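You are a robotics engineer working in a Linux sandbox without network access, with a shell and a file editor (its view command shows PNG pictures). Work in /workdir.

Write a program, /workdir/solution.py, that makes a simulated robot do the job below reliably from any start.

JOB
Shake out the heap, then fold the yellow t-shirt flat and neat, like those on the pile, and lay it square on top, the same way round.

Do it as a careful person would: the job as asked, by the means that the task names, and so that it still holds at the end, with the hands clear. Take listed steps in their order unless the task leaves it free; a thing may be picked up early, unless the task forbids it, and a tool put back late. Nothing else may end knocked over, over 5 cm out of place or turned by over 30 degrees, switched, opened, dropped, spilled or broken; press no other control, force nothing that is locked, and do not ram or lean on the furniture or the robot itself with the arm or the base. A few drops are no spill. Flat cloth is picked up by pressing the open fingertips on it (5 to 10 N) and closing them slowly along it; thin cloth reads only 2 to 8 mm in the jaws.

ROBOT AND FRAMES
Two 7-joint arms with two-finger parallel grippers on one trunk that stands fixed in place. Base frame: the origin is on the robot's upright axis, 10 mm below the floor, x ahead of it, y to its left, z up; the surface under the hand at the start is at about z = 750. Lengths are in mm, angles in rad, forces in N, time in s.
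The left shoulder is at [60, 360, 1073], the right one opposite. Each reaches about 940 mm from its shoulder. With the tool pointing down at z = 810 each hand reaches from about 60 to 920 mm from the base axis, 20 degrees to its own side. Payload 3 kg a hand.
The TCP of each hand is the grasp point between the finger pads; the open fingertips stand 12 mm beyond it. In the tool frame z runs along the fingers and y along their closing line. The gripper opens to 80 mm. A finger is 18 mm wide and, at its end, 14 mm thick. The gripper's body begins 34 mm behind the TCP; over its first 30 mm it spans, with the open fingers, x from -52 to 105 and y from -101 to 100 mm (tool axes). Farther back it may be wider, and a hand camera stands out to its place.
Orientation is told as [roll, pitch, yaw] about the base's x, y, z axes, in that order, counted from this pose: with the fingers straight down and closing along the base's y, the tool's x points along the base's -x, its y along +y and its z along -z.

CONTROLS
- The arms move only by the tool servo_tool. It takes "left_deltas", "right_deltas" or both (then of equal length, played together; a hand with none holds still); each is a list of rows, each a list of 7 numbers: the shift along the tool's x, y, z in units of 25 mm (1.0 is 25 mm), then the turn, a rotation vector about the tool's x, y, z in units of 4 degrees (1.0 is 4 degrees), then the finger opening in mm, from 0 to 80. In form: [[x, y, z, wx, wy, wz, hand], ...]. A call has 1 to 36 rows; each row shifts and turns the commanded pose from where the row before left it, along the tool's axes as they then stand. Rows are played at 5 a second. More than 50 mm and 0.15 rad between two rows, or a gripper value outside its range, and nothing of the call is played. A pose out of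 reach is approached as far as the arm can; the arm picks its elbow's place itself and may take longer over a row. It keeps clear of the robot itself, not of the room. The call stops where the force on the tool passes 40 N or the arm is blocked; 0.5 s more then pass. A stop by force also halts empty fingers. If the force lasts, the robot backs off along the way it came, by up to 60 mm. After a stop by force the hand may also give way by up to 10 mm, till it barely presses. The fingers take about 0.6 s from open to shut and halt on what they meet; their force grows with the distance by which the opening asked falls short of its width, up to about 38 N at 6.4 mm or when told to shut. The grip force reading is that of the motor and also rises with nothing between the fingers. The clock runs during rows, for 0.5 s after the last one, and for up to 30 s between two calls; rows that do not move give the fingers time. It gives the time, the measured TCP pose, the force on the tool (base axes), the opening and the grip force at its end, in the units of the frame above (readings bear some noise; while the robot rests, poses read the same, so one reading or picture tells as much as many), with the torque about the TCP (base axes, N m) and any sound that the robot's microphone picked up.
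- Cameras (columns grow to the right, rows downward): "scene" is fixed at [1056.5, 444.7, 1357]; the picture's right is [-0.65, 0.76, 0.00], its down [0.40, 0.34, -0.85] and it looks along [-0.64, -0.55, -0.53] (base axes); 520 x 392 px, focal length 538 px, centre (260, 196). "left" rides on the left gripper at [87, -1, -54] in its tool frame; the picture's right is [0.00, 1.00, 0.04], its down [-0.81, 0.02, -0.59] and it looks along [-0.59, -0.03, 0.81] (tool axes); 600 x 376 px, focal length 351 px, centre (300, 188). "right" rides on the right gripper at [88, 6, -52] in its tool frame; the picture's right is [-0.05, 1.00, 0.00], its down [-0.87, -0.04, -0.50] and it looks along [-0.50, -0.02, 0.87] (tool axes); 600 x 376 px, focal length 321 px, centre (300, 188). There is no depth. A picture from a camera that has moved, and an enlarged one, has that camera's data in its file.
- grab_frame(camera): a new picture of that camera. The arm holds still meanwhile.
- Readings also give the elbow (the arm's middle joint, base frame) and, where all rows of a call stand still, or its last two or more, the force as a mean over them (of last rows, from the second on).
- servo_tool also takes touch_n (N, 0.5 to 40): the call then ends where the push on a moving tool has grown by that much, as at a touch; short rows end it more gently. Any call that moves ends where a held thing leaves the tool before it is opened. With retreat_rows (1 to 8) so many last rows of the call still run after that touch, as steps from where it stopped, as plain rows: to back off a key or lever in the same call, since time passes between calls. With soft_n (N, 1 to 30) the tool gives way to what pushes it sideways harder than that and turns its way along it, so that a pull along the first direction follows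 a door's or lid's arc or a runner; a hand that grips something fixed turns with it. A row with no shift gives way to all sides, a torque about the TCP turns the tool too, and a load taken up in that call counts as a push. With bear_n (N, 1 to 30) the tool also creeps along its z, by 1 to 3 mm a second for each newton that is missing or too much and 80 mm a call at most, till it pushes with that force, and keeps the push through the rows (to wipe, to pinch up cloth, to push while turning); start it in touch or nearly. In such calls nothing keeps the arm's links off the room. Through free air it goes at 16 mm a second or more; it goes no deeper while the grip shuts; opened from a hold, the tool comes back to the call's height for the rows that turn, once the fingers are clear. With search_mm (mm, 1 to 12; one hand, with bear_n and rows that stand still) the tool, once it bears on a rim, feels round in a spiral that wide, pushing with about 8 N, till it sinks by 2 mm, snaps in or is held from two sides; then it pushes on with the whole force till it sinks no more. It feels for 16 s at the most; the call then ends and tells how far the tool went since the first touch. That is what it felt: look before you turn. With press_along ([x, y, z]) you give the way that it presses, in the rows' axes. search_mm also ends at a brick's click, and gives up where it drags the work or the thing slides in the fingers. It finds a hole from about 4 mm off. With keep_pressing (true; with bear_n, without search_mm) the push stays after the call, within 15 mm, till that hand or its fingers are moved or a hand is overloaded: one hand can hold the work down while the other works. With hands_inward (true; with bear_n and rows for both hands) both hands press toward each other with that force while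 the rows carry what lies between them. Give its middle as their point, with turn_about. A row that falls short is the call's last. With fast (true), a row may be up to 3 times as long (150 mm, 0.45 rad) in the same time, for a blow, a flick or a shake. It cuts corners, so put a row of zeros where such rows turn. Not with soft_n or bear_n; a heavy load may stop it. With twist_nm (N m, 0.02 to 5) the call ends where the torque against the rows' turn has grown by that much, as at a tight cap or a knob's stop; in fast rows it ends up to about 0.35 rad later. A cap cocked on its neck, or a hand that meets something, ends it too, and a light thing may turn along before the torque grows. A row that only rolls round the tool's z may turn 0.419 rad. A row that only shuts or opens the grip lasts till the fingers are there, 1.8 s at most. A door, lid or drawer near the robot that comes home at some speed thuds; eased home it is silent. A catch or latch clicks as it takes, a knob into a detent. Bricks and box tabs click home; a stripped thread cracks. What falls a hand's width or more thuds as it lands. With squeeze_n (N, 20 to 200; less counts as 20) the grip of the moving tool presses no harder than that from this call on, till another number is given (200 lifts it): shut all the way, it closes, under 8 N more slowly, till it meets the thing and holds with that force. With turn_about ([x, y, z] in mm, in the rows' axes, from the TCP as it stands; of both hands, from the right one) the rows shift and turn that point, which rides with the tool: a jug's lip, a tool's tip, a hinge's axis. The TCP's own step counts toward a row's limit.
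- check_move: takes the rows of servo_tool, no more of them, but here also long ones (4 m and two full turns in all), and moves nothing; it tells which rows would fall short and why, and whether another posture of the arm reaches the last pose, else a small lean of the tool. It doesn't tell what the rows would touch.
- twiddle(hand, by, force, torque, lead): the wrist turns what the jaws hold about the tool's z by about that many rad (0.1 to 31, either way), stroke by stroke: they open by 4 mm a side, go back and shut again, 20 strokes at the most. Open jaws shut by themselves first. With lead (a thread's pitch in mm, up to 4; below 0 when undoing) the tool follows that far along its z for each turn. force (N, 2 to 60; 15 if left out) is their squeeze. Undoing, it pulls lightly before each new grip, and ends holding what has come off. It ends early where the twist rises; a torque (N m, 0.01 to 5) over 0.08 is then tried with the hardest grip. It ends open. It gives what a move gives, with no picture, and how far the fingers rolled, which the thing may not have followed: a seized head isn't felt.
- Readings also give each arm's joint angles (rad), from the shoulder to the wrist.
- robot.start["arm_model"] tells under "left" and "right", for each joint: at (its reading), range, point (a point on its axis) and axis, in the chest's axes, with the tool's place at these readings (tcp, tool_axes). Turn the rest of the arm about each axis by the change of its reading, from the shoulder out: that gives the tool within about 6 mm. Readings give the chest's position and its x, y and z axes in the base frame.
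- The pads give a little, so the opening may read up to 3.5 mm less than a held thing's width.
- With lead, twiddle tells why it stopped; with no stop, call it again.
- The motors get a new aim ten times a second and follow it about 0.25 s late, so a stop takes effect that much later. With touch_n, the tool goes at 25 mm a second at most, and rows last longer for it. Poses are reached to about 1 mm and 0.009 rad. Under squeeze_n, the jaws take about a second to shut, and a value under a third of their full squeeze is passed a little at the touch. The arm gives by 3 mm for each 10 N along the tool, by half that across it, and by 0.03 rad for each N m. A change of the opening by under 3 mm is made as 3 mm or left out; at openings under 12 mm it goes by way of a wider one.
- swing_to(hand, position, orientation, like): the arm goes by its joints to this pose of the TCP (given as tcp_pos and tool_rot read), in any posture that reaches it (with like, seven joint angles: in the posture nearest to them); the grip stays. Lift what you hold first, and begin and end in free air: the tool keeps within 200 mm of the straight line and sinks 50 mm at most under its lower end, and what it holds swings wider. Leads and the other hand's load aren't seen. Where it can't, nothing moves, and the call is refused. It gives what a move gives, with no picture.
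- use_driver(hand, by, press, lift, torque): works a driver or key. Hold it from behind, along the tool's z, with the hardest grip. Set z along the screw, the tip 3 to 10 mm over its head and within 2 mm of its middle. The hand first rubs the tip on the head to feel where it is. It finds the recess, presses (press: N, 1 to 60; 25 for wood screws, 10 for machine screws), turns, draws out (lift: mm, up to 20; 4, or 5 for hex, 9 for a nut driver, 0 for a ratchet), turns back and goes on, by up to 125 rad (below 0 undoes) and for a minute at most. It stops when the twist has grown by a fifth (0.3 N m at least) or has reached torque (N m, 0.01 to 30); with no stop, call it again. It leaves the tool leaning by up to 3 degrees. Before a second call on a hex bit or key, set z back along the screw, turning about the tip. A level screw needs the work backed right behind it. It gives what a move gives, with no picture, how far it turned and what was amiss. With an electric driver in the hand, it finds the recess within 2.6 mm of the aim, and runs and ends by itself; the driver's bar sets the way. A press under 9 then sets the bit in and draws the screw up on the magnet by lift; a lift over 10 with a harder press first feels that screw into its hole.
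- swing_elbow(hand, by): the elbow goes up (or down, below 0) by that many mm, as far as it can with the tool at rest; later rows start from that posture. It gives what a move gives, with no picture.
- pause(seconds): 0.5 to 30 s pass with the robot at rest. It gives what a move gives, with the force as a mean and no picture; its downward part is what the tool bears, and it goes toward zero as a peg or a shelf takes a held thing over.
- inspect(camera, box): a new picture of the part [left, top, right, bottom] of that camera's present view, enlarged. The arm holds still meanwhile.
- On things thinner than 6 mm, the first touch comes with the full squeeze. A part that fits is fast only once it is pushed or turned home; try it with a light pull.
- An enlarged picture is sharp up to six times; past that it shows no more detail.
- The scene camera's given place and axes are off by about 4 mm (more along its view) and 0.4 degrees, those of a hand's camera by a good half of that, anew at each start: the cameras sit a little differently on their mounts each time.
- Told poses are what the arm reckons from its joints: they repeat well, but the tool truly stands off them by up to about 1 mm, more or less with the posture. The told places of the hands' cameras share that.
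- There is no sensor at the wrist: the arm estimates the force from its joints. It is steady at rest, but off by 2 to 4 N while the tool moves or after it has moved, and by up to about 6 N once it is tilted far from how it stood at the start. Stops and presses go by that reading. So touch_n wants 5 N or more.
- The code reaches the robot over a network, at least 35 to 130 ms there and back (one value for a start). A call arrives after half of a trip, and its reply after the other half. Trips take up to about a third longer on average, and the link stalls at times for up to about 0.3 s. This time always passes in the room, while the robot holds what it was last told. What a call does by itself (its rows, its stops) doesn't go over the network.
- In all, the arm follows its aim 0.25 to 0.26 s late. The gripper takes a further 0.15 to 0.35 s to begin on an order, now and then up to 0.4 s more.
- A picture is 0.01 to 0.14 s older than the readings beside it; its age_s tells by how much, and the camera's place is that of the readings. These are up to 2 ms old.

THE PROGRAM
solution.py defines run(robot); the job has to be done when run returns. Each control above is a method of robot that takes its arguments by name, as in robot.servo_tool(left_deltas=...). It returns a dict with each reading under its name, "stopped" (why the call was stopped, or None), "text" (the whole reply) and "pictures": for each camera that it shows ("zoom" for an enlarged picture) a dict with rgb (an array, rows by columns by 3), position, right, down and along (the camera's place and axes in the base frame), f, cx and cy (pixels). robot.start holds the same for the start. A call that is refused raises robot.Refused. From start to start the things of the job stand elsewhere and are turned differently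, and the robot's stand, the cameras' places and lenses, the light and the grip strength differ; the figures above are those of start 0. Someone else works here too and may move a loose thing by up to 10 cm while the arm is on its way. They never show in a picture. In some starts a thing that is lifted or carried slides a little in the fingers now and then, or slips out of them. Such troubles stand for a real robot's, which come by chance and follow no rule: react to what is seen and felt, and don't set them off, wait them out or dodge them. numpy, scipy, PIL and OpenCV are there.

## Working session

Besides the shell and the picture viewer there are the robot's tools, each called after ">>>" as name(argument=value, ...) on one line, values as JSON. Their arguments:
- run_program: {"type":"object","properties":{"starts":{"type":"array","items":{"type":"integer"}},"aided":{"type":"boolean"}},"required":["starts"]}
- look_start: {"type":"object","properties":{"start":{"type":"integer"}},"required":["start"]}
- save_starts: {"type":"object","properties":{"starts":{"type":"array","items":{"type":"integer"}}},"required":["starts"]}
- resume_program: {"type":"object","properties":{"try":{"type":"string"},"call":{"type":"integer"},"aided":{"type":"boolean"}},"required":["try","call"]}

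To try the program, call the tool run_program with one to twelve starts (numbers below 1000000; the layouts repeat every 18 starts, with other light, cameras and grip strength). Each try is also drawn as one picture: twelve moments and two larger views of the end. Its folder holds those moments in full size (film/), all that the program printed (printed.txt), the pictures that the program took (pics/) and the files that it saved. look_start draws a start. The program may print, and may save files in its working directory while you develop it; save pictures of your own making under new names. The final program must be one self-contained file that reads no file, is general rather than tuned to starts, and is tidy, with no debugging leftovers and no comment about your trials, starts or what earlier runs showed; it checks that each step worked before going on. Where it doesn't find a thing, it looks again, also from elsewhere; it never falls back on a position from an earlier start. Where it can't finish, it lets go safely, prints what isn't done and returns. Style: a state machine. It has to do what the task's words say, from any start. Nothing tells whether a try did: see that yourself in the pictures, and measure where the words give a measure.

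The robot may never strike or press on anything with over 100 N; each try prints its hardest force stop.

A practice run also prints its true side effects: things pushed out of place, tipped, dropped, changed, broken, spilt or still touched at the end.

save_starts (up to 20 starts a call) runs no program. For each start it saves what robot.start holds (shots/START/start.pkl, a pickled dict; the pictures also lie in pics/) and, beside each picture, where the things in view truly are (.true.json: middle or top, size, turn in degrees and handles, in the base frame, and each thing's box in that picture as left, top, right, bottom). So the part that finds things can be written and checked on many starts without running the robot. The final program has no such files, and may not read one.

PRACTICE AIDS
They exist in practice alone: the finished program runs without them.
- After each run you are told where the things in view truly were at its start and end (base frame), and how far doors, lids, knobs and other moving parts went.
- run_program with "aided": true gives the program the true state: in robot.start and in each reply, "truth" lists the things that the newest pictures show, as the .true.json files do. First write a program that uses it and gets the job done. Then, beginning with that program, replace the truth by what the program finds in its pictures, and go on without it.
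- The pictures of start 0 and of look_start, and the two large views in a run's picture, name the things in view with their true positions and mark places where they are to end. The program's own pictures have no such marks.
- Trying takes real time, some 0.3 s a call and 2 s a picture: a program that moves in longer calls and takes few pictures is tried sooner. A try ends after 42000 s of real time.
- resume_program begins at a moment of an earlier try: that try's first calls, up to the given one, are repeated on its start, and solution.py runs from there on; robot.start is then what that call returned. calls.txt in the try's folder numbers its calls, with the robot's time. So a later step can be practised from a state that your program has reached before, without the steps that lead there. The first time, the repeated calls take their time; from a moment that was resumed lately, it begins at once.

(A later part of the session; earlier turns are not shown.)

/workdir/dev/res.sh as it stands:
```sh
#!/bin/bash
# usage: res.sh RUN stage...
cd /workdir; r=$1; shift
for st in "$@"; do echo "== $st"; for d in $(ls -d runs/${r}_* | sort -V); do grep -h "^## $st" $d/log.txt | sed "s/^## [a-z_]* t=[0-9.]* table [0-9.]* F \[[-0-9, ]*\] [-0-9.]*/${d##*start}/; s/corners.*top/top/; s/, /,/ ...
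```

```bash
cd /workdir && dev/res.sh 024 packet check 2>&1 | cut -c1-220 | head -60; for d in runs/024_*; do echo $d; grep -hE '^## hem|^Done|^Not done' $d/log.txt $d/printed.txt 2>/dev/null | cut -c1-200 | sort -u; done
```

```text
== packet
0 rect 0,0 0.0 size 175,160 over 5 | neck -36,1,6 own -82,-35,14 -81,43,18 11,-42,16 47,11,10 top 47
2 rect 0,0 0.0 size 164,170 over 4 | neck -62,1,10 own -74,-33,17 -64,36,14 -5,-27,18 22,25,4 top 47
3 rect 0,0 0.0 size 159,169 over 2 | neck -59,5,21 own -73,-36,10 -62,39,10 0,-20,11 44,-13,17 top 45
4 rect 0,0 0.0 size 154,157 over 3 | neck -67,-12,13 own -69,-38,10 -59,38,17 -7,-25,15 10,3,11 top 38
6 rect 0,0 0.0 size 175,160 over 5 | neck -48,-2,7 own -80,-35,15 -81,37,15 14,-37,25 39,16,8 top 44
7 rect 0,0 0.0 size 156,160 over 6 | neck -42,-3,38 own -66,-35,14 -64,42,16 -15,-41,13 -4,27,7 top 52
8 rect 0,0 0.0 size 167,153 over 2 | neck -24,3,32 own -77,-32,14 -78,39,16 16,-21,10 25,12,8 top 44
10 rect 0,0 0.0 size 159,152 over 3 | neck -75,-16,13 own -67,-28,15 -62,28,12 -18,-29,16 -22,34,8 top 39
12 rect 0,0 0.0 size 185,159 over 3 | neck -30,10,29 own -86,-42,20 -86,33,18 23,-35,26 72,7,6 top 52
16 rect 0,0 0.0 size 161,160 over 2 | neck -64,-4,17 own -77,-34,18 -68,36,19 -18,-33,18 7,37,10 top 46
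17 rect 0,0 0.0 size 177,165 over 5 | neck -44,2,7 own -83,-28,17 -77,44,18 5,-34,14 27,25,4 top 43
101 rect 0,0 0.0 size 158,165 over 2 | neck -67,8,9 own -70,-20,10 -60,43,17 4,-9,17 34,-3,15 top 38
== check
0 rect 20,-2 2.1 size 161,157 over 8 | neck -22,-7,62 own -62,-26,55 -66,24,51 35,-44,55 67,15,41 top 72
2 rect 21,2 0.2 size 163,167 over 4 | neck -36,-2,56 own -57,-30,55 -46,36,56 22,-28,53 40,27,41 top 77
3 rect 7,0 4.7 size 161,156 over 4 | neck -62,-2,50 own -68,-32,50 -52,33,45 4,-24,50 63,-14,50 top 71
4 rect 18,-1 -1.6 size 156,156 over 6 | neck -53,-13,45 own -56,-34,54 -57,38,52 8,-25,51 24,4,51 top 69
6 rect 5,-2 4.0 size 171,158 over 5 | neck -39,-4,61 own -80,-27,55 -87,43,60 22,-34,55 38,20,41 top 72
7 rect -3,-4 -0.2 size 169,153 over 2 | neck -81,-2,46 own -64,-26,46 -65,44,49 -22,-44,52 -7,31,43 top 67
8 rect 6,-1 -0.4 size 159,144 over 2 | neck -29,10,55 own -67,-30,51 -71,25,52 18,-27,46 25,10,41 top 75
10 rect 1,3 -0.8 size 156,149 over 2 | neck -65,-8,37 own -69,-22,44 -63,27,44 -21,-27,56 -23,43,46 top 64
12 rect 2,0 1.9 size 176,159 over 6 | neck -30,6,53 own -82,-41,63 -85,30,59 26,-33,57 73,8,42 top 69
16 rect 7,3 3.4 size 164,159 over 3 | neck -57,-6,48 own -68,-32,54 -66,35,54 -7,-31,54 11,41,46 top 70
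17 rect -8,-2 0.1 size 168,161 over 8 | neck -55,0,62 own -96,-27,60 -88,36,56 -6,-35,53 14,25,44 top 76
101 rect 12,-1 -0.0 size 151,160 over 3 | neck -50,12,50 own -53,-10,46 -52,48,52 16,-10,53 45,-4,46 top 71
runs/024_start0
## hem 0.0
Not done: the shirt is on the pile, but not square: its edges are up to 28 mm off those of the pile, and cloth sticks out by 8 mm.
runs/024_start10
## hem 0.0
Done: the shirt measures 156 x 149 mm and lies within 8 mm of the pile's edges.
runs/024_start101
## hem 0.0
Done: the shirt measures 151 x 160 mm and lies within 21 mm of the pile's edges.
runs/024_start12
## hem 0.0
Done: the shirt measures 176 x 159 mm and lies within 9 mm of the pile's edges.
runs/024_start16
## hem 0.0
Done: the shirt measures 164 x 159 mm and lies within 16 mm of the pile's edges.
runs/024_start17
## hem 0.0
Done: the shirt measures 168 x 161 mm and lies within 9 mm of the pile's edges.
runs/024_start2
## hem 0.0
Not done: the shirt is on the pile, but not square: its edges are up to 26 mm off those of the pile, and cloth sticks out by 4 mm.
runs/024_start3
## hem 0.0
Done: the shirt measures 161 x 156 mm and lies within 18 mm of the pile's edges.
runs/024_start4
## hem 0.0
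Not done: the shirt is on the pile, but not square: its edges are up to 27 mm off those of the pile, and cloth sticks out by 6 mm.
runs/024_start6
## hem 0.0
Done: the shirt measures 171 x 158 mm and lies within 11 mm of the pile's edges.
runs/024_start7
## hem 0.0
Done: the shirt measures 169 x 153 mm and lies within 6 mm of the pile's edges.
runs/024_start8
## hem 0.0
Done: the shirt measures 159 x 144 mm and lies within 10 mm of the pile's edges.
```

```bash
cd /workdir && cat src/a_head.py src/b_arms.py; cat dev/build.sh; cat dev/var.py
```

```text
"""Shake out a t-shirt, fold it like those on the pile and lay it on top.

The shirt is lifted by its shoulders, shaken and spread face down. Both sides are
folded in, the collar end is folded over onto the hem, and one hand carries the
packet to the pile. Both hand cameras check the cloth after every step.

Lengths are in mm. A hand's pose is [x, y, z, yaw, lean x, lean y], where the lean
is the horizontal way in which the wrist tips, times the angle.
"""
from collections import Counter
from contextlib import suppress

import cv2
import numpy as np
from scipy import ndimage, optimize
from scipy.spatial.transform import Rotation

HANDS = ("left", "right")
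SIDE = {"left": 1, "right": -1}
TOOL_DOWN = np.diag([-1.0, 1.0, -1.0])
FINGERTIP, FINGER_THICKNESS = 12.0, 14.0
FULL_SQUEEZE = 200
rad = np.radians


class Trouble(Exception):
    """A step did not go as planned."""


def unit(v):
    return np.asarray(v, float) / np.linalg.norm(v)


def heading(angle):
    return np.array([np.cos(angle), np.sin(angle)])


def angle_of(v):
    return float(np.arctan2(v[1], v[0]))


def wrap(angle, about=0.0, period=2 * np.pi):
    return (angle - about + period / 2) % period - period / 2 + about


def arch(radius, height, count):
    """Steps over half an ellipse: (part of the way, distance across, height)."""
    return [(a / np.pi, radius * (1 - np.cos(a)), height * np.sin(a))
            for a in np.linspace(0, np.pi, count + 1)[1:]]


def pose(xy, z, yaw, lean=(0.0, 0.0)):
    return np.array([xy[0], xy[1], z, yaw, lean[0], lean[1]], float)


def shifted(p, xy=(0.0, 0.0), z=0.0):
    return p + pose(xy, z, 0.0)


def at_height(p, z):
    return shifted(p, z=z - p[2])


def tool_axes(p):
    tip = Rotation.from_rotvec([-p[5], p[4], 0.0]) * Rotation.from_rotvec([0.0, 0.0, p[3]])
    return tip.as_matrix() @ TOOL_DOWN


def pose_from_axes(hand, position, axes):
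    up = -axes[:, 2]
    lean = up[:2] * np.arccos(np.clip(up[2], -1, 1)) / max(np.linalg.norm(up[:2]), 1e-9)
    twist = Rotation.from_rotvec([lean[1], -lean[0], 0.0]).as_matrix() @ axes @ TOOL_DOWN
    return pose(position, position[2], wrap(angle_of(twist[:, 0]), -SIDE[hand] * rad(130)), lean)


class Arms:
    """Moves the hands through poses in the base frame and checks that they arrive."""

    HOME_JOINTS = [0.0, -0.1, 0.0, 2.3, 0.0, 0.9, -1.6]

    def __init__(self, robot):
        self.robot = robot
        self.readings = robot.start
        self.jaws = {hand: min(80.0, robot.start[hand + "_opening"]) for hand in HANDS}
        self.trail = {}
        self.mounts = {}
        for hand in HANDS:
            picture = robot.start["pictures"].get(hand) or self.picture(hand)
            axes = tool_axes(self.pose(hand))
            self.mounts[hand] = (axes.T @ (picture["position"] - self.pose(hand)[:3]),
                                 axes.T @ np.array([picture[k] for k in ("right", "down", "along")]).T)

    def pose(self, hand):
        axes = Rotation.from_euler("xyz", self.readings[hand + "_tool_rot"]).as_matrix() @ TOOL_DOWN
        return pose_from_axes(hand, self.readings[hand + "_tcp_pos"], axes)

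    def opening(self, hand):
        return self.readings[hand + "_opening"]

    def holds(self, hand):
        return self.jaws[hand] == 0 and self.opening(hand) > 0.5

    def picture(self, hand):
        return self.robot.grab_frame(camera=hand)["pictures"][hand]

    def camera_pose(self, hand, eye, target, yaw):
        """The pose that puts the hand's camera at eye, looking at target."""
        along = unit(np.subtract(target, eye))
        right = np.array([-np.sin(yaw), np.cos(yaw), 0.0])
        right = unit(right - along * (right @ along))
        offset, mount = self.mounts[hand]
        axes = np.array([right, np.cross(along, right), along]).T @ mount.T
        return pose_from_axes(hand, eye - axes @ offset, axes)

    def rows(self, routes, step, turn):
        """Cut the hands' routes, lists of poses of equal length, into servo rows."""
        here = {hand: self.pose(hand) for hand in routes}
        rows = {hand: [] for hand in routes}
        for goals in zip(*routes.values()):
            legs = {hand: goal - here[hand] for hand, goal in zip(routes, goals)}
            count = int(np.ceil(max(max(np.linalg.norm(leg[:3]) / step, np.linalg.norm(leg[3:]) / turn, 1)
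                                    for leg in legs.values())))
            for hand, leg in legs.items():
                for _ in range(count):
                    axes, there = tool_axes(here[hand]), here[hand] + leg / count
                    spin = Rotation.from_matrix(axes.T @ tool_axes(there)).as_rotvec()
                    row = np.r_[axes.T @ leg[:3] / count / 25, spin / rad(4), self.jaws[hand]]
                    rows[hand].append(row.round(6).tolist())
                    here[hand] = there
        return rows

    def play(self, rows, **options):
        self.readings = self.robot.servo_tool(**{hand + "_deltas": r for hand, r in rows.items()}, **options)
        return self.readings["stopped"]

    def follow(self, routes, step=40.0, jaws=None):
        """Go along the routes at up to step mm a row."""
        if jaws is not None:
            self.jaws.update({hand: float(jaws) for hand in routes})
        fast = step > 48
        rows = self.rows(routes, step, 0.28 if fast else 0.12)
        for first in range(0, len(next(iter(rows.values()))), 36):
            stopped = self.play({hand: r[first:first + 36] for hand, r in rows.items()}, fast=fast)
            if stopped:
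                raise Trouble(stopped)
        for hand, route in routes.items():
            miss = route[-1] - self.pose(hand)
            if np.linalg.norm(miss[:3]) > 12 or np.linalg.norm(miss[3:]) > 0.15:
                raise Trouble(f"the {hand} hand fell short by {np.linalg.norm(miss[:3]):.0f} mm")

    def go(self, goals, step=80.0, jaws=None):
        self.follow({hand: [goal] for hand, goal in goals.items()}, step, jaws)

    def part(self, low):
        """Draw both hands straight out to their own sides, no lower than low."""
        goals = {}
        for hand in HANDS:
            goal = self.pose(hand)
            goal[1] = SIDE[hand] * max(SIDE[hand] * goal[1], 220)
            goals[hand] = at_height(goal, max(goal[2], low))
        self.go(goals)

    def enter(self, goals, jaws):
        """Bring the hands to their goals from their own sides, already turned."""
        routes = {}
        for hand, goal in goals.items():
            beside = shifted(goal, z=70)
            beside[1] = SIDE[hand] * max(SIDE[hand] * goal[1], 200)
            routes[hand] = [beside, goal]
        self.follow(routes, 80.0, jaws)

    def unwind(self):
        """Give an arm whose joints have wound up its plain posture again."""
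        for hand in HANDS:
            if np.abs(self.readings[hand + "_joint angles"])[[0, 2, 4]].max() > 1.1:
                with suppress(self.robot.Refused):
                    self.readings = self.robot.swing_to(
                        hand=hand, position=[520, SIDE[hand] * 330, 1050],
                        orientation=[0, 0, -SIDE[hand] * np.pi / 2], like=self.HOME_JOINTS)

    def bear(self, routes, openings, force, squeeze):
        """Bear down while the jaws go through these openings and the hands through as many poses."""
        rows = {hand: [row[:6] + [float(opening)] for row, opening in zip(steps, openings)]
                for hand, steps in self.rows(routes, np.inf, np.inf).items()}
        self.jaws.update({hand: float(openings[-1]) for hand in routes})
        stopped = self.play(rows, bear_n=force, squeeze_n=squeeze)
        if stopped:
            raise Trouble(stopped)

    def press(self, hands, openings, force=7, squeeze=60):
        """Bear down on the spot while the jaws go through these openings."""
        self.bear({hand: [self.pose(hand)] * len(openings) for hand in hands}, openings, force, squeeze)

    def feel_down(self, hand, depth):
        """The height of the fingertips once they rest on what lies below them."""
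        if not self.play(self.rows({hand: [shifted(self.pose(hand), z=-depth)]}, 4.0, 1.0), touch_n=6):
            raise Trouble("the fingers felt no table")
        self.press([hand], [self.jaws[hand]] * 3)
        return self.pose(hand)[2] - FINGERTIP

    def set_down(self, grips):
        """Lower the open hands to where they take up the cloth."""
        self.trail = {hand: [shifted(grip, z=10)] for hand, grip in grips.items()}
        self.go(grips, 20.0)

    def pinch(self, hands, width, thick=False):
        """Press the open fingertips on the cloth and close them along it.

        A limited squeeze shuts slowly but may stop short in many layers; these are gathered in steps instead.
        """
        if thick:
            self.press(hands, [width, width, *np.linspace(width, 20, int(width / 14)), 0, 0], squeeze=FULL_SQUEEZE)
        else:
            self.press(hands, [width] * 3 + [0] * 2)
        self.check_hold(hands)

    def check_hold(self, hands):
        for hand in hands:
            if not self.holds(hand):
                raise Trouble(f"the {hand} hand does not hold the cloth")

    def carry(self, routes, step=40.0):
        """Follow the routes with the cloth, and note the way for putting it back."""
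        try:
            self.follow(routes, step)
        finally:
            gaps = sum(np.linalg.norm(route - self.pose(hand), axis=1) for hand, route in routes.items())
            for hand, route in routes.items():
                self.trail[hand] += route[:gaps.argmin() + 1]
        self.check_hold(routes)

    def stroke_off(self, ways, width, stroke):
        """Let go and brush over the pinched edge, by (distance, rise) steps along each hand's way."""
        self.follow({hand: [shifted(self.pose(hand), way * far, rise) for far, rise in ((0, 0), *stroke)]
                     for hand, way in ways.items()}, 45.0, width)

    def put_back(self):
        """Lay held cloth down where it was taken up, let go and lift the hands off it."""
        if any(self.holds(hand) for hand in self.trail):
            with suppress(Trouble, self.robot.Refused):
                self.follow({hand: route[::-1] for hand, route in self.trail.items()})
        self.trail = {}
        for _ in range(2):
            with suppress(Trouble, self.robot.Refused):
                self.stroke_off({hand: np.array([0, side]) for hand, side in SIDE.items()}, 50, ((3, 30), (10, 70)))
                return
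#!/bin/bash
cd /workdir
if [ "$1" = final ]; then cat src/*.py > solution.py; else cat src/*.py dev/ids.py dev/dbg.py dev/var.py dev/tail.py > solution.py; fi
python3 -c "import ast;ast.parse(open('solution.py').read());exec(open('solution.py').read())" && wc -l solution.py
A=dict(height=62);B=dict(height=40)
VARIANTS={"all":dict(),2:A,10:A,4:A,16:A,7:A,3:A, 6:B,8:B,17:B,12:B,0:B,101:B}
```

```bash
cd /workdir && cat src/c_vision.py
```

```text
# A map is a view from straight above: rows run along the base's x, columns along its y.
CELL = 1.5
MAP_CORNER = np.array([150.0, -480.0])
MAP_XY = MAP_CORNER + CELL * np.stack(np.mgrid[:640, :820], axis=-1)

# A t-shirt's shape as (down from the back of the neck, sideways); its size is fitted.
COLLAR_TIP, CUFF_TOP, CUFF_LOW, ARMPIT, HEM_CORNER = (-12, 47), (81, 214), (153, 171), (140, 134), (343, 134)
HALF_OUTLINE = np.array([(0, 0), (-1, 30), COLLAR_TIP, CUFF_TOP, CUFF_LOW, ARMPIT, HEM_CORNER, (343, 0)], float)
OUTLINE = np.vstack([HALF_OUTLINE, HALF_OUTLINE[-2::-1] * [1, -1]])


class Frame:
    """A garment's place: s runs down from its neck, t sideways toward the robot's left."""

    def __init__(self, origin, angle):
        self.origin, self.angle = np.array(origin, float), angle
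        self.yaw = wrap(angle, 0.0, np.pi)
        self.down, self.left = heading(angle), heading(self.yaw + np.pi / 2)

    def at(self, s, t):
        return self.origin + np.multiply.outer(s, self.down) + np.multiply.outer(t, self.left)

    def corners(self, size):
        return self.at(*(np.array([(-1, -1), (-1, 1), (1, 1), (1, -1)]) * size / 2).T)

    def local(self, xy):
        return (xy - self.origin) @ np.array([self.down, self.left]).T


class View:
    """A hand camera's picture in logarithmic colours, without the hand's own fingers."""

    def __init__(self, picture, hand_pose, opening):
        self.picture = picture
        self.eye = np.asarray(picture["position"], float)
        self.colours = np.log(cv2.GaussianBlur(picture["rgb"].astype(np.float32), (0, 0), 1.0) + 8)
        self.clear = np.ones(self.colours.shape[:2], np.uint8)
        for side in (1, -1):
            finger = np.array([(x, side * (opening / 2 + y), z) for x in (-13, 13)
                               for y, z in ((-3, 15), (17, 15), (-3, -34), (32, -34))])
            pixels = self.pixels(hand_pose[:3] + finger @ tool_axes(hand_pose).T)
            cv2.fillConvexPoly(self.clear, cv2.convexHull(pixels.astype(np.int32)), 0)

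    def pixels(self, points):
        p = self.picture
        rays = points - self.eye
        depth = np.maximum(rays @ p["along"], 1.0)
        return np.stack([p["cx"] - 0.5 + p["f"] * (rays @ p["right"]) / depth,
                         p["cy"] - 0.5 + p["f"] * (rays @ p["down"]) / depth], axis=-1).astype(np.float32)

    def maps(self, z):
        """Yellowness, redness and brightness of the plane at height z, and where it is seen."""
        pixels = self.pixels(np.dstack([MAP_XY, np.full(MAP_XY.shape[:2], z)]))
        red, green, blue = cv2.split(cv2.remap(self.colours, pixels, None, cv2.INTER_LINEAR,
                                               borderMode=cv2.BORDER_REPLICATE))
        seen = cv2.remap(self.clear, pixels, None, cv2.INTER_NEAREST) > 0
        return (red + green) / 2 - blue, red - green, (red + green) / 2, seen


def sample(field, xy):
    cells = np.moveaxis((np.asarray(xy) - MAP_CORNER) / CELL, -1, 0)
    return ndimage.map_coordinates(field.astype(np.float32, copy=False), cells, order=1,
                                   mode="nearest", output=float)


def distance_from(xy):
    return np.linalg.norm(MAP_XY - xy, axis=-1)


def along_line(corners, spacing=6.0):
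    corners = np.asarray(corners, float)
    run = np.r_[0, np.cumsum(np.linalg.norm(np.diff(corners, axis=0), axis=1))]
    stations = np.linspace(0, run[-1], int(run[-1] / spacing) + 2)
    return np.stack([np.interp(stations, run, c) for c in corners.T], axis=1)


def filled(polygon):
    mask = np.zeros(MAP_XY.shape[:2], np.uint8)
    cv2.fillPoly(mask, [np.round((polygon - MAP_CORNER)[:, ::-1] / CELL).astype(np.int32)], 1)
    return mask > 0


def depth_in(mask):
    """How far each cell lies inside the mask; negative outside."""
    inside, outside = (cv2.distanceTransform(m.astype(np.uint8), cv2.DIST_L2, 0) for m in (mask, ~mask))
    return CELL * np.where(mask, inside - 0.5, 0.5 - outside)


def opened(mask, width):
    size = int(width / CELL) | 1
    disc = cv2.getStructuringElement(cv2.MORPH_ELLIPSE, (size, size))
    return cv2.morphologyEx(mask.astype(np.uint8), cv2.MORPH_OPEN, disc) > 0


def largest_blob(mask):
    labels, count = ndimage.label(mask)
    if not count:
        return mask
    return ndimage.binary_fill_holes(labels == 1 + np.argmax(np.bincount(labels.ravel())[1:]))


def hull(mask):
    return filled(cv2.convexHull(MAP_XY[mask].astype(np.float32))[:, 0]) if mask.any() else mask


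def area(mask):
    return mask.sum() * CELL ** 2


def blend(fields, weights):
    return sum(f * w for f, w in zip(fields, weights)) / np.maximum(sum(weights), 1e-6)


def fit(misses, guess, scales):
    """The parameters that make misses(parameters) smallest, and the misses that remain."""
    guess, scales = np.array(guess, float), np.array(scales, float)
    result = optimize.least_squares(lambda x: misses(guess + (x - 10) * scales), np.full(len(guess), 10.0),
                                    loss="soft_l1", f_scale=1.5, diff_step=0.03, max_nfev=60)
    return guess + (result.x - 10) * scales, np.abs(result.fun)


def search_shirt(views, z):
    """The place where a t-shirt's outline has most yellow inside against outside, and that contrast."""
    maps = [view.maps(z) for view in views.values()]
    seen = [m[3] for m in maps]
    yellow = blend([m[0] - np.median(m[0][m[3]]) for m in maps], seen)
    coarse = 4
    yellow = cv2.resize(np.maximum(yellow, 0).astype(np.float32), None, fx=1 / coarse, fy=1 / coarse,
                        interpolation=cv2.INTER_AREA)
    best = (-np.inf, None)
    for angle in rad(np.arange(0, 360, 4)):
        shirt = Frame(-170 * heading(angle), angle)
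        shape = np.zeros((101, 101), np.uint8)
        cv2.fillPoly(shape, [np.round(shirt.at(*OUTLINE.T)[:, ::-1] / (coarse * CELL) + 50).astype(np.int32)], 1)
        inner = shape - cv2.erode(shape, np.ones((7, 7)))
        outer = cv2.dilate(shape, np.ones((7, 7))) - shape
        score = cv2.filter2D(yellow, -1, inner / inner.sum() - outer / outer.sum(), borderType=cv2.BORDER_CONSTANT)
        if score.max() > best[0]:
            cell = np.array(np.unravel_index(score.argmax(), score.shape))
            best = (score.max(), Frame(shirt.origin + MAP_CORNER + (cell * coarse + 1.5) * CELL, angle))
    return best[1], best[0]


class ClothColour:
    """How one camera shows the shirt's yellow against the table."""

    def __init__(self, view, shirt, z):
        yellow, red, _, seen = view.maps(z)
        depth = depth_in(filled(shirt.at(*OUTLINE.T)))
        cloth, table = seen & (depth > 12), seen & (depth < -10) & (depth > -40)
        if min(cloth.sum(), table.sum()) < 1000:
            raise Trouble("too little of the shirt is in view")
        self.cloth = np.median(yellow[cloth]), np.median(red[cloth])
        self.table = np.percentile(yellow[table], 70), np.median(red[table])

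    def share(self, view, z):
        """A map that is about 1 on the cloth and 0 on anything else, and where it is seen."""
        yellow, red, bright, seen = view.maps(z)
        share = np.clip((yellow - self.table[0]) / (self.cloth[0] - self.table[0]), 0, 1)
        tint = red - self.table[1] - share * (self.cloth[1] - self.table[1])
        red_clipped = bright + red / 2 > np.log(250)
        tint = np.where(red_clipped, tint, np.abs(tint))
        return share * np.clip((0.11 - tint) / 0.06, 0, 1), seen


def cloth_mask(views, colours, z):
    """The shirt's outline at height z; each camera counts most for what lies under it."""
    shares, weights = [], []
    for hand, view in views.items():
        share, seen = colours[hand].share(view, z)
        shares.append(share)
        weights.append(seen / (1 + (distance_from(view.eye[:2]) / 200) ** 2))
    return largest_blob(opened(blend(shares, weights) > 0.55, 7))


def packet_mask(view, colour, z, level):
    """The folded shirt's outline, joined up across the print on its chest."""
    share, seen = colour.share(view, z)
    return largest_blob(~opened(~opened(seen & (share > level), 5), 55))


def fit_outline(mask, guess, points, size, firmness=(60, 60)):
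    """Lay points of the shirt's shape on the mask's edge: frame, (length, width) scale and misses."""
    depth = depth_in(mask)

    def misses(p):
        return np.r_[sample(depth, Frame(p[:2], p[2]).at(*(points * p[3:]).T)), (p[3:] - size) * firmness]

    p, left_over = fit(misses, [*guess.origin, guess.angle, *size], [1, 1, 0.004, 0.004, 0.006])
    return Frame(p[:2], p[2]), p[3:], left_over[:-2]


def find_table(views, shirt, z):
    """The table's near right corner as a frame; where its edges do not stand out, that of the shirt's place."""
    maps = [view.maps(z)[2:] for view in views.values()]
    corners = shirt.at(*OUTLINE.T)

    def edge(inward, along):
        offsets = (corners @ inward).min() + np.arange(-220, 16, 2.0)
        stations = np.arange((corners @ along).min() + 20, (corners @ along).max(), 8.0)
        grid = offsets[:, None, None] * inward + stations[None, :, None] * along
        total = count = 0
        for bright, seen in maps:
            values, known = sample(bright, grid), sample(seen, grid) > 0.99
            known = known[4:] & known[:-4]
            total += (np.clip(values[4:] - values[:-4], -0.6, 0.6) * known).sum(axis=1)
            count += known.sum(axis=1)
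        steps = ndimage.uniform_filter1d(total / np.maximum(count, len(stations) / 2), 3)
        return steps.max(), offsets[2 + steps.argmax()]

    found = []
    for angle in shirt.yaw + rad(np.arange(-25, 25.5, 0.5)):
        ahead, left = heading(angle), heading(angle + np.pi / 2)
        (near_step, near), (right_step, right) = edge(ahead, left), edge(left, ahead)
        found.append((near_step + right_step, min(near_step, right_step), Frame(near * ahead + right * left, angle)))
    _, weakest, corner = max(found, key=lambda f: f[0])
    square = Frame((0, 0), shirt.yaw)
    return corner if weakest > 0.2 else Frame(square.at(*extent(corners, square)[0] - 10), square.angle)


def spot_pile(views, z, within):
    """The middle of a folded garment that is neither yellow nor wood, or None."""
    maps = [view.maps(z) for view in views]
    cool = [(red < np.median(red[seen]) - 0.1) & (yellow + red < np.median((yellow + red)[seen]) - 0.55)
            for yellow, red, _, seen in maps]
    cool = blend(cool, [m[3] for m in maps]) > 0.4
    blob = largest_blob(opened(cool & within, 45))
    return MAP_XY[blob].mean(axis=0) if area(blob) > 5000 else None


def extent(points, frame):
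    """The lowest and highest (s, t) of the points."""
    local = frame.local(points)
    return local.min(axis=0), local.max(axis=0)


def edge_angle(mask):
    """The direction of a roughly rectangular mask's edges, up to quarter turns."""
    smooth = cv2.GaussianBlur(mask.astype(np.float32), (0, 0), 4)
    slope = cv2.Scharr(smooth, -1, 0, 1) + 1j * cv2.Scharr(smooth, -1, 1, 0)
    slope = slope[np.abs(slope) > 0.5]
    angle = np.angle(np.sum(np.abs(slope) * np.exp(4j * np.angle(slope)))) / 4
    for _ in range(3):
        off = wrap(np.angle(slope) - angle, 0.0, np.pi / 2)
        angle += np.average(off, weights=np.abs(slope) * np.exp(-(off / 0.2) ** 2))
    return angle


def bounding_box(mask, angle):
    """The frame at the middle of the mask's box with this direction, and its (length, width)."""
    frame = Frame((0, 0), angle)
    low, high = extent(MAP_XY[mask], frame)
    return Frame(frame.at(*(low + high) / 2), angle), high - low


def pile_mask(view, z, near):
    """The outline of the pile's top garment near this spot; None unless all of it is in view."""
    middle = spot_pile([view], z, distance_from(near) < 260)
    if middle is None:
        return None
    yellow, red, _, seen = view.maps(z)
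    reach = distance_from(middle)
    core = seen & (reach < 35)
    if not core.any():
        return None
    alike = np.hypot(yellow - np.median(yellow[core]), red - np.median(red[core])) < 0.3
    mask = largest_blob(opened(alike & seen & (reach < 200), 5))
    return mask if 12000 < area(mask) < 50000 and seen[depth_in(mask) > -4].all() else None


def find_collar(mask, bright):
    """A folded garment's box, turned so that s runs down from its collar; None if that is unclear."""
    found = []
    for angle in edge_angle(mask) + np.arange(4) * np.pi / 2:
        frame, size = bounding_box(mask, angle)
        s, t = frame.local(MAP_XY[mask]).T
        s, t = s + size[0] / 2, t / size[1]
        tips = max(s[(side * t > 0.18) & (side * t < 0.36)].min() for side in (1, -1))
        notch = s[np.abs(t) < 0.1].min() - tips
        ribbing = bright[mask].mean() - bright[mask][(np.abs(t) < 0.25) & (s > 12) & (s < 58)].mean()
        found.append((notch / 7 + ribbing / 0.1, frame, size))
    found.sort(key=lambda f: -f[0])
    return found[0][1:] if found[0][0] - found[1][0] > 0.8 else None


def fit_rectangle(mask, angle):
    """A folded garment's frame, set at its middle, its (length, width), and how far anything sticks out."""
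    points = MAP_XY[mask]
    if len(points) < 2000:
        raise Trouble("the shirt is not where it should be")
    frame = Frame(points.mean(axis=0), wrap(edge_angle(mask), angle, np.pi / 2))
    local = frame.local(points)
    edges = np.zeros((2, 2))
    for axis in (0, 1):
        lanes = ((local[:, 1 - axis] - local[:, 1 - axis].min()) // 4).astype(int)
        for end, extreme in enumerate((ndimage.minimum, ndimage.maximum)):
            edges[end, axis] = np.median(extreme(local[:, axis], lanes, np.unique(lanes)))
    overhang = np.maximum(edges[0] - local, local - edges[1]).max()
    return Frame(frame.at(*edges.mean(axis=0)), frame.angle), edges[1] - edges[0], overhang


def reach_of(mask, frame, axis, lane, width=12):
    """Where the cloth begins and ends along one of the frame's axes, within a lane across it."""
    local = frame.local(MAP_XY[mask])
    inside = local[np.abs(local[:, 1 - axis] - lane) < width / 2, axis]
    if not len(inside):
        raise Trouble("the shirt is not where it should be")
    return np.array([inside.min(), inside.max()])
```

```bash
cd /workdir && wc src/d_job.py && sed -n 1,330p src/d_job.py
```

```text
  426  2658 23119 src/d_job.py


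ROBOT_SHOULDER = {hand: np.array([60.0, SIDE[hand] * 360.0]) for hand in HANDS}
CLOTH = 2.5
PILE_RIM, PILE_TOP = 36, 44
TRIES = 4
K = dict(T=142, bite=21, taut=6, cuff_bite=20, slack_far=12, second=9, over=-11, height=108, half_bite=30, half_end=42, lean=15, stop=None,
         side_open=26, side_path=((14, 5), (28, 12), (36, 50)), near_way=0.45, half_open=36, half_path=((15, 10), (35, 16), (45, 55)),
         free=91, tilt=10, start=55, force=8, reach=802, pats=((66, 80), (60, 20), (15, 40), (-15, 70), (-20, 20), (-50, 80), (-60, 30)), pile_open=40, pile_path=((12, 2), (35, 12), (48, 60)))


class Job:
    """The states of the job. Each looks first, acts if need be, and returns the state that comes next."""

    def __init__(self, robot):
        self.arms = Arms(robot)
        self.tries = Counter()
        self.table = 745.0
        self.size = np.ones(2)
        self.colours = self.corner = self.place = self.pile = self.pile_size = None
        self.shirt = self.mask = None
        self.yellow_at_pile = 0.0
        self.in_doubt = False

    def attempt(self, what):
        """Count a try at something; tells how many went before."""
        self.tries[what] += 1
        if self.tries[what] > TRIES:
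            raise Trouble(f"{TRIES} tries to {what} failed")
        return self.tries[what] - 1

    # Looking

    def view(self, hand):
        return View(self.arms.picture(hand), self.arms.pose(hand), self.arms.opening(hand))

    def survey(self, middle):
        """Look down on this spot with both hands."""
        self.arms.part(self.table + 170)
        self.arms.unwind()
        self.arms.go({hand: self.arms.camera_pose(hand, np.r_[middle + [0, 140 * side], self.table + 450],
                                                  np.r_[middle + [-25, 20 * side], self.table], np.pi)
                      for hand, side in SIDE.items()}, jaws=80)
        return {hand: self.view(hand) for hand in HANDS}

    def park_right(self):
        self.arms.go({"right": pose((480, -380), self.table + 280, np.pi / 2)})

    def close_up(self, middle, height=340):
        """Look straight down on this spot with the left hand."""
        self.park_right()
        self.arms.unwind()
        self.arms.go({"left": self.arms.camera_pose("left", np.r_[middle, self.table + height],
                                                    np.r_[middle - [15, 0], self.table], np.pi)}, jaws=80)
        return self.view("left")

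    def side_view(self, spot, distance, height):
        """Look at this spot from the right while the left hand is busy."""
        eye = np.array([min(spot[0] - 40, 590), spot[1] - distance, self.table + height])
        try:
            self.arms.go({"right": self.arms.camera_pose("right", eye, np.r_[spot, self.table + 60], np.pi / 2)},
                         jaws=80)
            return self.view("right")
        finally:
            self.park_right()

    def see_cloth(self):
        """Map the shirt anew if it has been touched since the last look."""
        if self.mask is None:
            mask = cloth_mask(self.survey(self.shirt.at(165, 0)), self.colours, self.table + 5)
            if area(mask) < 8000:
                raise Trouble("the shirt is not where it should be")
            self.mask = mask

    def locate_shirt(self, open_sides):
        """Fit the shirt's frame to its collar, hem and open sides; tells how far it strays from its shape."""
        lines = [[COLLAR_TIP, (-1, 30), (0, 0)], [(HEM_CORNER[0], 0), (HEM_CORNER[0], 55)]]
        sides = [[(0, 70), (22, 108)], [(180, HEM_CORNER[1]), HEM_CORNER, (HEM_CORNER[0], 60)]]
        points = np.vstack([along_line(line) * [1, side] for side in (1, -1)
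                            for line in lines + sides * (side in open_sides)])
        relaxed = self.size * [0.975, 0.995]
        (_, cuff), (hem, _) = extent(MAP_XY[self.mask], self.shirt)
        moved = Frame(self.shirt.at(hem - HEM_CORNER[0] * relaxed[0], cuff + CUFF_TOP[1] - 10), self.shirt.angle)
        self.shirt, size, misses = min((fit_outline(self.mask, guess, points, relaxed, (150, 2000))
                                        for guess in (self.shirt, moved)), key=lambda found: found[2].mean())
        return max(np.percentile(misses, 90), HEM_CORNER[0] * (0.95 * self.size[0] - size[0]))

    def see_pile(self, middle):
        """Measure the pile from straight above, and note how yellow the things around it look."""
        z = self.table + PILE_RIM
        for height in (340, 430, 380, 470):
            view = self.close_up(middle, height)
            mask = pile_mask(view, z, middle)
            found = None if mask is None else find_collar(mask, view.maps(z)[2])
            if found and np.linalg.norm(found[0].origin - middle) < 50:
                self.pile, self.pile_size = found
                share, seen = self.colours["left"].share(view, z)
                self.yellow_at_pile = np.percentile(share[seen & (distance_from(middle) < 150)], 97)
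                return
            spot = spot_pile([view], z, distance_from(middle) < 260)
            middle = middle if spot is None else spot
        raise Trouble("the pile cannot be made out")

    def see_packet(self, expected, z, level=0.55):
        """The folded shirt's frame, size and overhang, where it lies on something of height z."""
        self.mask = packet_mask(self.close_up(expected.origin), self.colours["left"], z + 15, level)
        return fit_rectangle(hull(self.mask), expected.angle)

    def confirm_cloth(self, grips):
        """Check from just above the grips that the cloth is still where it was mapped; if not, map it once more."""
        depth, wrong = depth_in(self.mask), []
        for hand, grip in grips.items():
            share, seen = self.colours[hand].share(self.view(hand), grip[2] - 8)
            seen &= distance_from(grip[:2]) < 85
            wrong += [share[seen & (depth < -14)] > 0.55, share[seen & (depth > 12) & (depth < 35)] < 0.3]
        print("## confirm", [(w.size, round(float(w.mean()), 2)) for w in wrong])
        self.in_doubt = not self.in_doubt and any(cells.size > 100 and cells.mean() > 0.6 for cells in wrong)
        if self.in_doubt:
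            raise Trouble("the shirt seems to have moved")

    def hem_dangles(self, packet):
        """Whether a layer trails behind the packet that the left hand has raised."""
        behind = self.arms.pose("left")[:2] - 58 * packet.down
        share, seen = self.colours["right"].share(self.side_view(behind, 370, 260), self.table + 45)
        print("## hem", area((share > 0.55) & seen & (distance_from(behind) < 20)))
        return area((share > 0.55) & seen & (distance_from(behind) < 20)) > 400

    def track_pile(self):
        """Look at the pile under the hanging shirt, and follow it if it has been moved."""
        z, known = self.table + PILE_RIM, self.pile
        for distance, height in ((400, 400), (460, 340)):
            view = self.side_view(known.origin, distance, height)
            mask = pile_mask(view, z, known.origin)
            if mask is None:
                continue
            pile, size = bounding_box(mask, wrap(edge_angle(mask), known.angle, np.pi / 2))
            print("## pile off", (pile.origin - known.origin).round(), np.degrees(pile.angle - known.angle).round(), (size - self.pile_size).round())
            if np.linalg.norm(pile.origin - known.origin) < 16 and abs(pile.angle - known.angle) < rad(10):
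                return
            if np.abs(size - self.pile_size).max() < 12:
                self.pile = pile
                print("## pile ADOPTED")
                return
        print("## pile UNSEEN")

    # Planning and gripping

    def choose_place(self):
        """Where to spread the shirt, collar away from the robot: on the table, clear of the pile, in reach."""
        outline = along_line(OUTLINE * self.size, 25.0)

        def cost(p):
            place = Frame(p[:2], np.pi + p[2] / 300)
            points = place.at(*outline.T)
            lacks = [*2 * ([8, 10] - self.corner.local(points).min(axis=0)),
                     2 * (self.pile_size / 2 + 55 - np.abs(self.pile.local(points))).min(axis=1).max(),
                     438 - points[:, 0].min()]
            lacks += [np.linalg.norm(place.at(s, side * t) - ROBOT_SHOULDER[hand]) - 760
                      for hand, side in SIDE.items() for s, t in ((-10, 150), (110, -50))]
            return np.sum(np.maximum(lacks, 0) ** 2) + 0.01 * (p[1] ** 2 + p[2] ** 2) + 0.1 * p[0]

        p = optimize.minimize(cost, [780.0, 0.0, 0.0], method="Powell").x
        return Frame(p[:2], np.pi + p[2] / 300)

    def reach_for(self, grips, width):
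        """Set the open fingertips over the cloth; the grips' heights count from flat cloth on the table."""
        grips = {hand: shifted(grip, z=self.table + CLOTH + FINGERTIP) for hand, grip in grips.items()}
        self.arms.enter({hand: shifted(grip, z=55) for hand, grip in grips.items()}, width)
        self.confirm_cloth(grips)
        self.mask = None
        self.arms.set_down(grips)

    def take(self, grips, width, thick=False):
        self.reach_for(grips, width)
        self.arms.pinch(grips, width, thick)

    def take_packet(self, packet, held):
        """Grip all layers from the collar end up to held; tells where the hand then is along the packet.

        The hand leans so that one finger stands on the packet and the other on the table. That one first hovers
        up to the hem, nudging the collar aside, and is then set down to catch the lowest layer too.
        """
        width, tilt = np.clip(held - reach_of(self.mask, packet, 0, 0)[0] + 14, 64, 80), rad(K["tilt"])
        self.reach_for({"left": pose(packet.at(held - width / 2, 0), (width / 2 + FINGER_THICKNESS) * tilt,
                                     packet.yaw - np.pi / 2, -packet.down * tilt)}, width)
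        to_edge = self.corner.local(packet.at(held, 0))[0]
        bite = np.clip(to_edge - 10, 32, K["start"])
        print("## over table", round(to_edge), round(width))
        self.arms.go({"left": shifted(self.arms.pose("left"), packet.down * (width - bite) / 2)}, 8.0, bite)
        self.arms.press(["left"], [bite, *np.repeat(np.linspace(bite, 22, 3), 3), 0, 0], K["force"], FULL_SQUEEZE)
        self.arms.check_hold(["left"])
        return held - bite / 2

    def fold_side(self, side):
        """Turn a sleeve and the side below it over onto the back."""
        shirt, second = self.shirt, side < 0
        bite = K["cuff_bite"] + 3 * self.attempt(f"fold the {HANDS[second]} side in")
        width = bite + 12
        far, near = HANDS[::side]
        crease = self.pile_size[1] / 2 - 2 * second
        hem = reach_of(self.mask, shirt, 0, side * 100, 70)[1]
        holds = {far: (92, 84, 0, K["slack_far"], 12 + 5 * second), near: (hem - 21, hem - 21, rad(22), 5, 11)}
        grips, routes = {}, {}
        for hand, (s, s_end, lean, slack, rise) in holds.items():
            edge = (side * reach_of(self.mask, shirt, 1, s, 6)).max()
            if edge < crease + 30:
                continue
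            t = edge - bite + width / 2
            radius = (t - (2 * crease - edge + bite + slack + K["second"] * second)) / 2
            yaw = shirt.yaw - SIDE[hand] * np.pi
            grips[hand] = pose(shirt.at(s, side * t), 6 * lean, yaw, shirt.down * lean)
            routes[hand] = [pose(shirt.at(s + (s_end - s) * part, side * (t - across)),
                                 self.table + 16 + 6 * lean + up + rise * part, yaw, shirt.down * lean)
                            for part, across, up in arch(radius, 0.8 * radius, 11)]
        if not grips:
            raise Trouble("the side does not lie flat")
        self.take(grips, width)
        self.arms.carry(routes)
        self.arms.stroke_off({hand: -side * shirt.left * (K["near_way"] if hand == near else 1) for hand in grips}, K["side_open"], K["side_path"])
        self.arms.go({near: shifted(self.arms.pose(near), shirt.down * 30, 25)})

    def draw_nearer(self, s, distance):
        """Press two fingertips on the strip and slide it toward the robot."""
        self.attempt("draw the shirt into reach")
        self.mask = None
        touch = pose(self.shirt.at(s, 0), self.table + 7 + FINGERTIP, self.shirt.yaw - np.pi)
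        self.park_right()
        self.arms.enter({"left": shifted(touch, z=50)}, 80)
        self.arms.go({"left": touch}, 20.0)
        self.arms.press(["left"], [80] * 5)
        drawn = shifted(self.arms.pose("left"), self.shirt.down * distance)
        self.arms.follow({"left": [drawn, drawn, shifted(drawn, z=50)]}, 12.0)

    # States

    def find(self):
        """Find the shirt, the table's height and the pile."""
        for middle in ([600, 20], [500, -100], [500, 140], [720, 0]):
            shirt, contrast = search_shirt(self.survey(np.array(middle, float)), self.table)
            if contrast > 0.06:
                break
        else:
            raise Trouble("no yellow t-shirt is in sight")
        self.arms.part(0)
        self.arms.go({"left": pose(shirt.at(230, 60), self.table + 50, -np.pi / 2)}, jaws=40)
        self.table = self.arms.feel_down("left", 70) - CLOTH
        self.arms.go({"left": shifted(self.arms.pose("left"), z=70)})
        views = self.survey(shirt.at(140, 0))
        self.shirt, _ = search_shirt(views, self.table)
        self.colours = {hand: ClothColour(view, self.shirt, self.table) for hand, view in views.items()}
        self.corner = find_table(views, self.shirt, self.table)
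        middle = spot_pile(views.values(), self.table + PILE_RIM, (self.corner.local(MAP_XY) > -5).all(axis=-1))
        self.see_pile(self.shirt.at(150, 380) if middle is None else middle)
        self.place = self.choose_place()
        return self.shake

    def shake(self):
        """Lift the shirt by its shoulders, shake it out and spread it face down."""
        bite = K["bite"] + 3 * self.attempt("shake the shirt out")
        views = self.survey(self.shirt.at(140, 0))
        self.mask = cloth_mask(views, self.colours, self.table + CLOTH)
        shirt, size, misses = fit_outline(self.mask, search_shirt(views, self.table)[0], along_line(OUTLINE), (1, 1))
        if np.percentile(misses, 70) > 15:
            raise Trouble("the shirt's shoulders cannot be made out")
        self.shirt, self.size, width = shirt, np.clip(size, 0.9, 1.1), bite + 12
        t = K["T"] * size[1]
        s = np.interp(K["T"], *np.transpose([COLLAR_TIP, CUFF_TOP])[::-1]) * size[0] + bite - 2
        hang = HEM_CORNER[0] * self.size[0] - s

        def route(frame, *stations):
            return {hand: [pose(frame.at(s + along, side * (t + K["taut"])), self.table + z, frame.yaw - side * np.pi / 2)
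                           for along, z in stations] for hand, side in SIDE.items()}

        self.take({hand: pose(shirt.at(s - width / 2, side * t), 0.5, shirt.yaw - side * np.pi / 2,
                              -shirt.down * rad(2)) for hand, side in SIDE.items()}, width)
        self.arms.carry(route(shirt, (70, hang + 105)), 45.0)
        self.arms.carry(route(shirt, *[(70, hang + z) for z in (165, 95, 165, 95, 95)]), 100.0)
        self.arms.carry(route(self.place, (hang + 66, hang + 66), (hang + 54, hang + 44), (hang + 41, hang + 21),
                              (60, 60), (30, 41), (0, 22)))
        self.shirt = self.place
        self.arms.stroke_off({hand: -self.place.down for hand in HANDS}, 24, ((20, 1), (38, 3), (46, 50)))
        return self.smooth

    def smooth(self):
        """Brush the collar out if it has flopped onto the back."""
        self.see_cloth()
        stray = self.locate_shirt((1, -1))
        print("## stray", round(stray, 1))
        if stray < 12 + 4 * self.tries["smooth the shirt"]:
            return self.fold_left
        clearance = 5 - self.attempt("smooth the shirt")
        shirt = self.shirt
        neck = reach_of(self.mask, shirt, 0, 0)[1] - 335 * self.size[0]
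        route = [pose(shirt.at(neck + s, 0), self.table + CLOTH + FINGERTIP + 2 + clearance + up,
                      shirt.yaw - np.pi, shirt.down * rad(20))
                 for s, up in ((135, 50), (130, 0), (20, 0), (0, 10), (0, 60))]
        self.mask = None
        self.park_right()
        self.arms.enter({"left": route[0]}, 80)
        self.arms.follow({"left": route}, 20.0)
        return self.smooth

    def fold_left(self):
        """Fold the left side in."""
        self.see_cloth()
        if self.locate_shirt((-1,) if self.tries["fold the left side in"] else (1, -1)) > 30:
            raise Trouble("the shirt does not lie spread out")
        if extent(MAP_XY[self.mask], self.shirt)[1][1] < self.pile_size[1] / 2 + 27:
            return self.fold_right
        self.fold_side(1)
        return self.fold_left

    def fold_right(self):
        """Fold the right side in."""
        self.see_cloth()
        _, size, overhang = fit_rectangle(self.mask, self.shirt.angle)
        if size[1] < self.pile_size[1] + 27 and overhang < 27:
            return self.fold_half
        if self.tries["fold the right side in"]:
            self.locate_shirt(())
        self.fold_side(-1)
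        return self.fold_right

    def fold_half(self):
        """Turn the collar end over onto the hem, so that the chest lies on top."""
        self.see_cloth()
        strip, size, _ = fit_rectangle(hull(self.mask), self.shirt.angle)
        if size[0] < self.pile_size[0] + 50:
            return self.stack
        if size[0] < 0.8 * HEM_CORNER[0] * self.size[0]:
```

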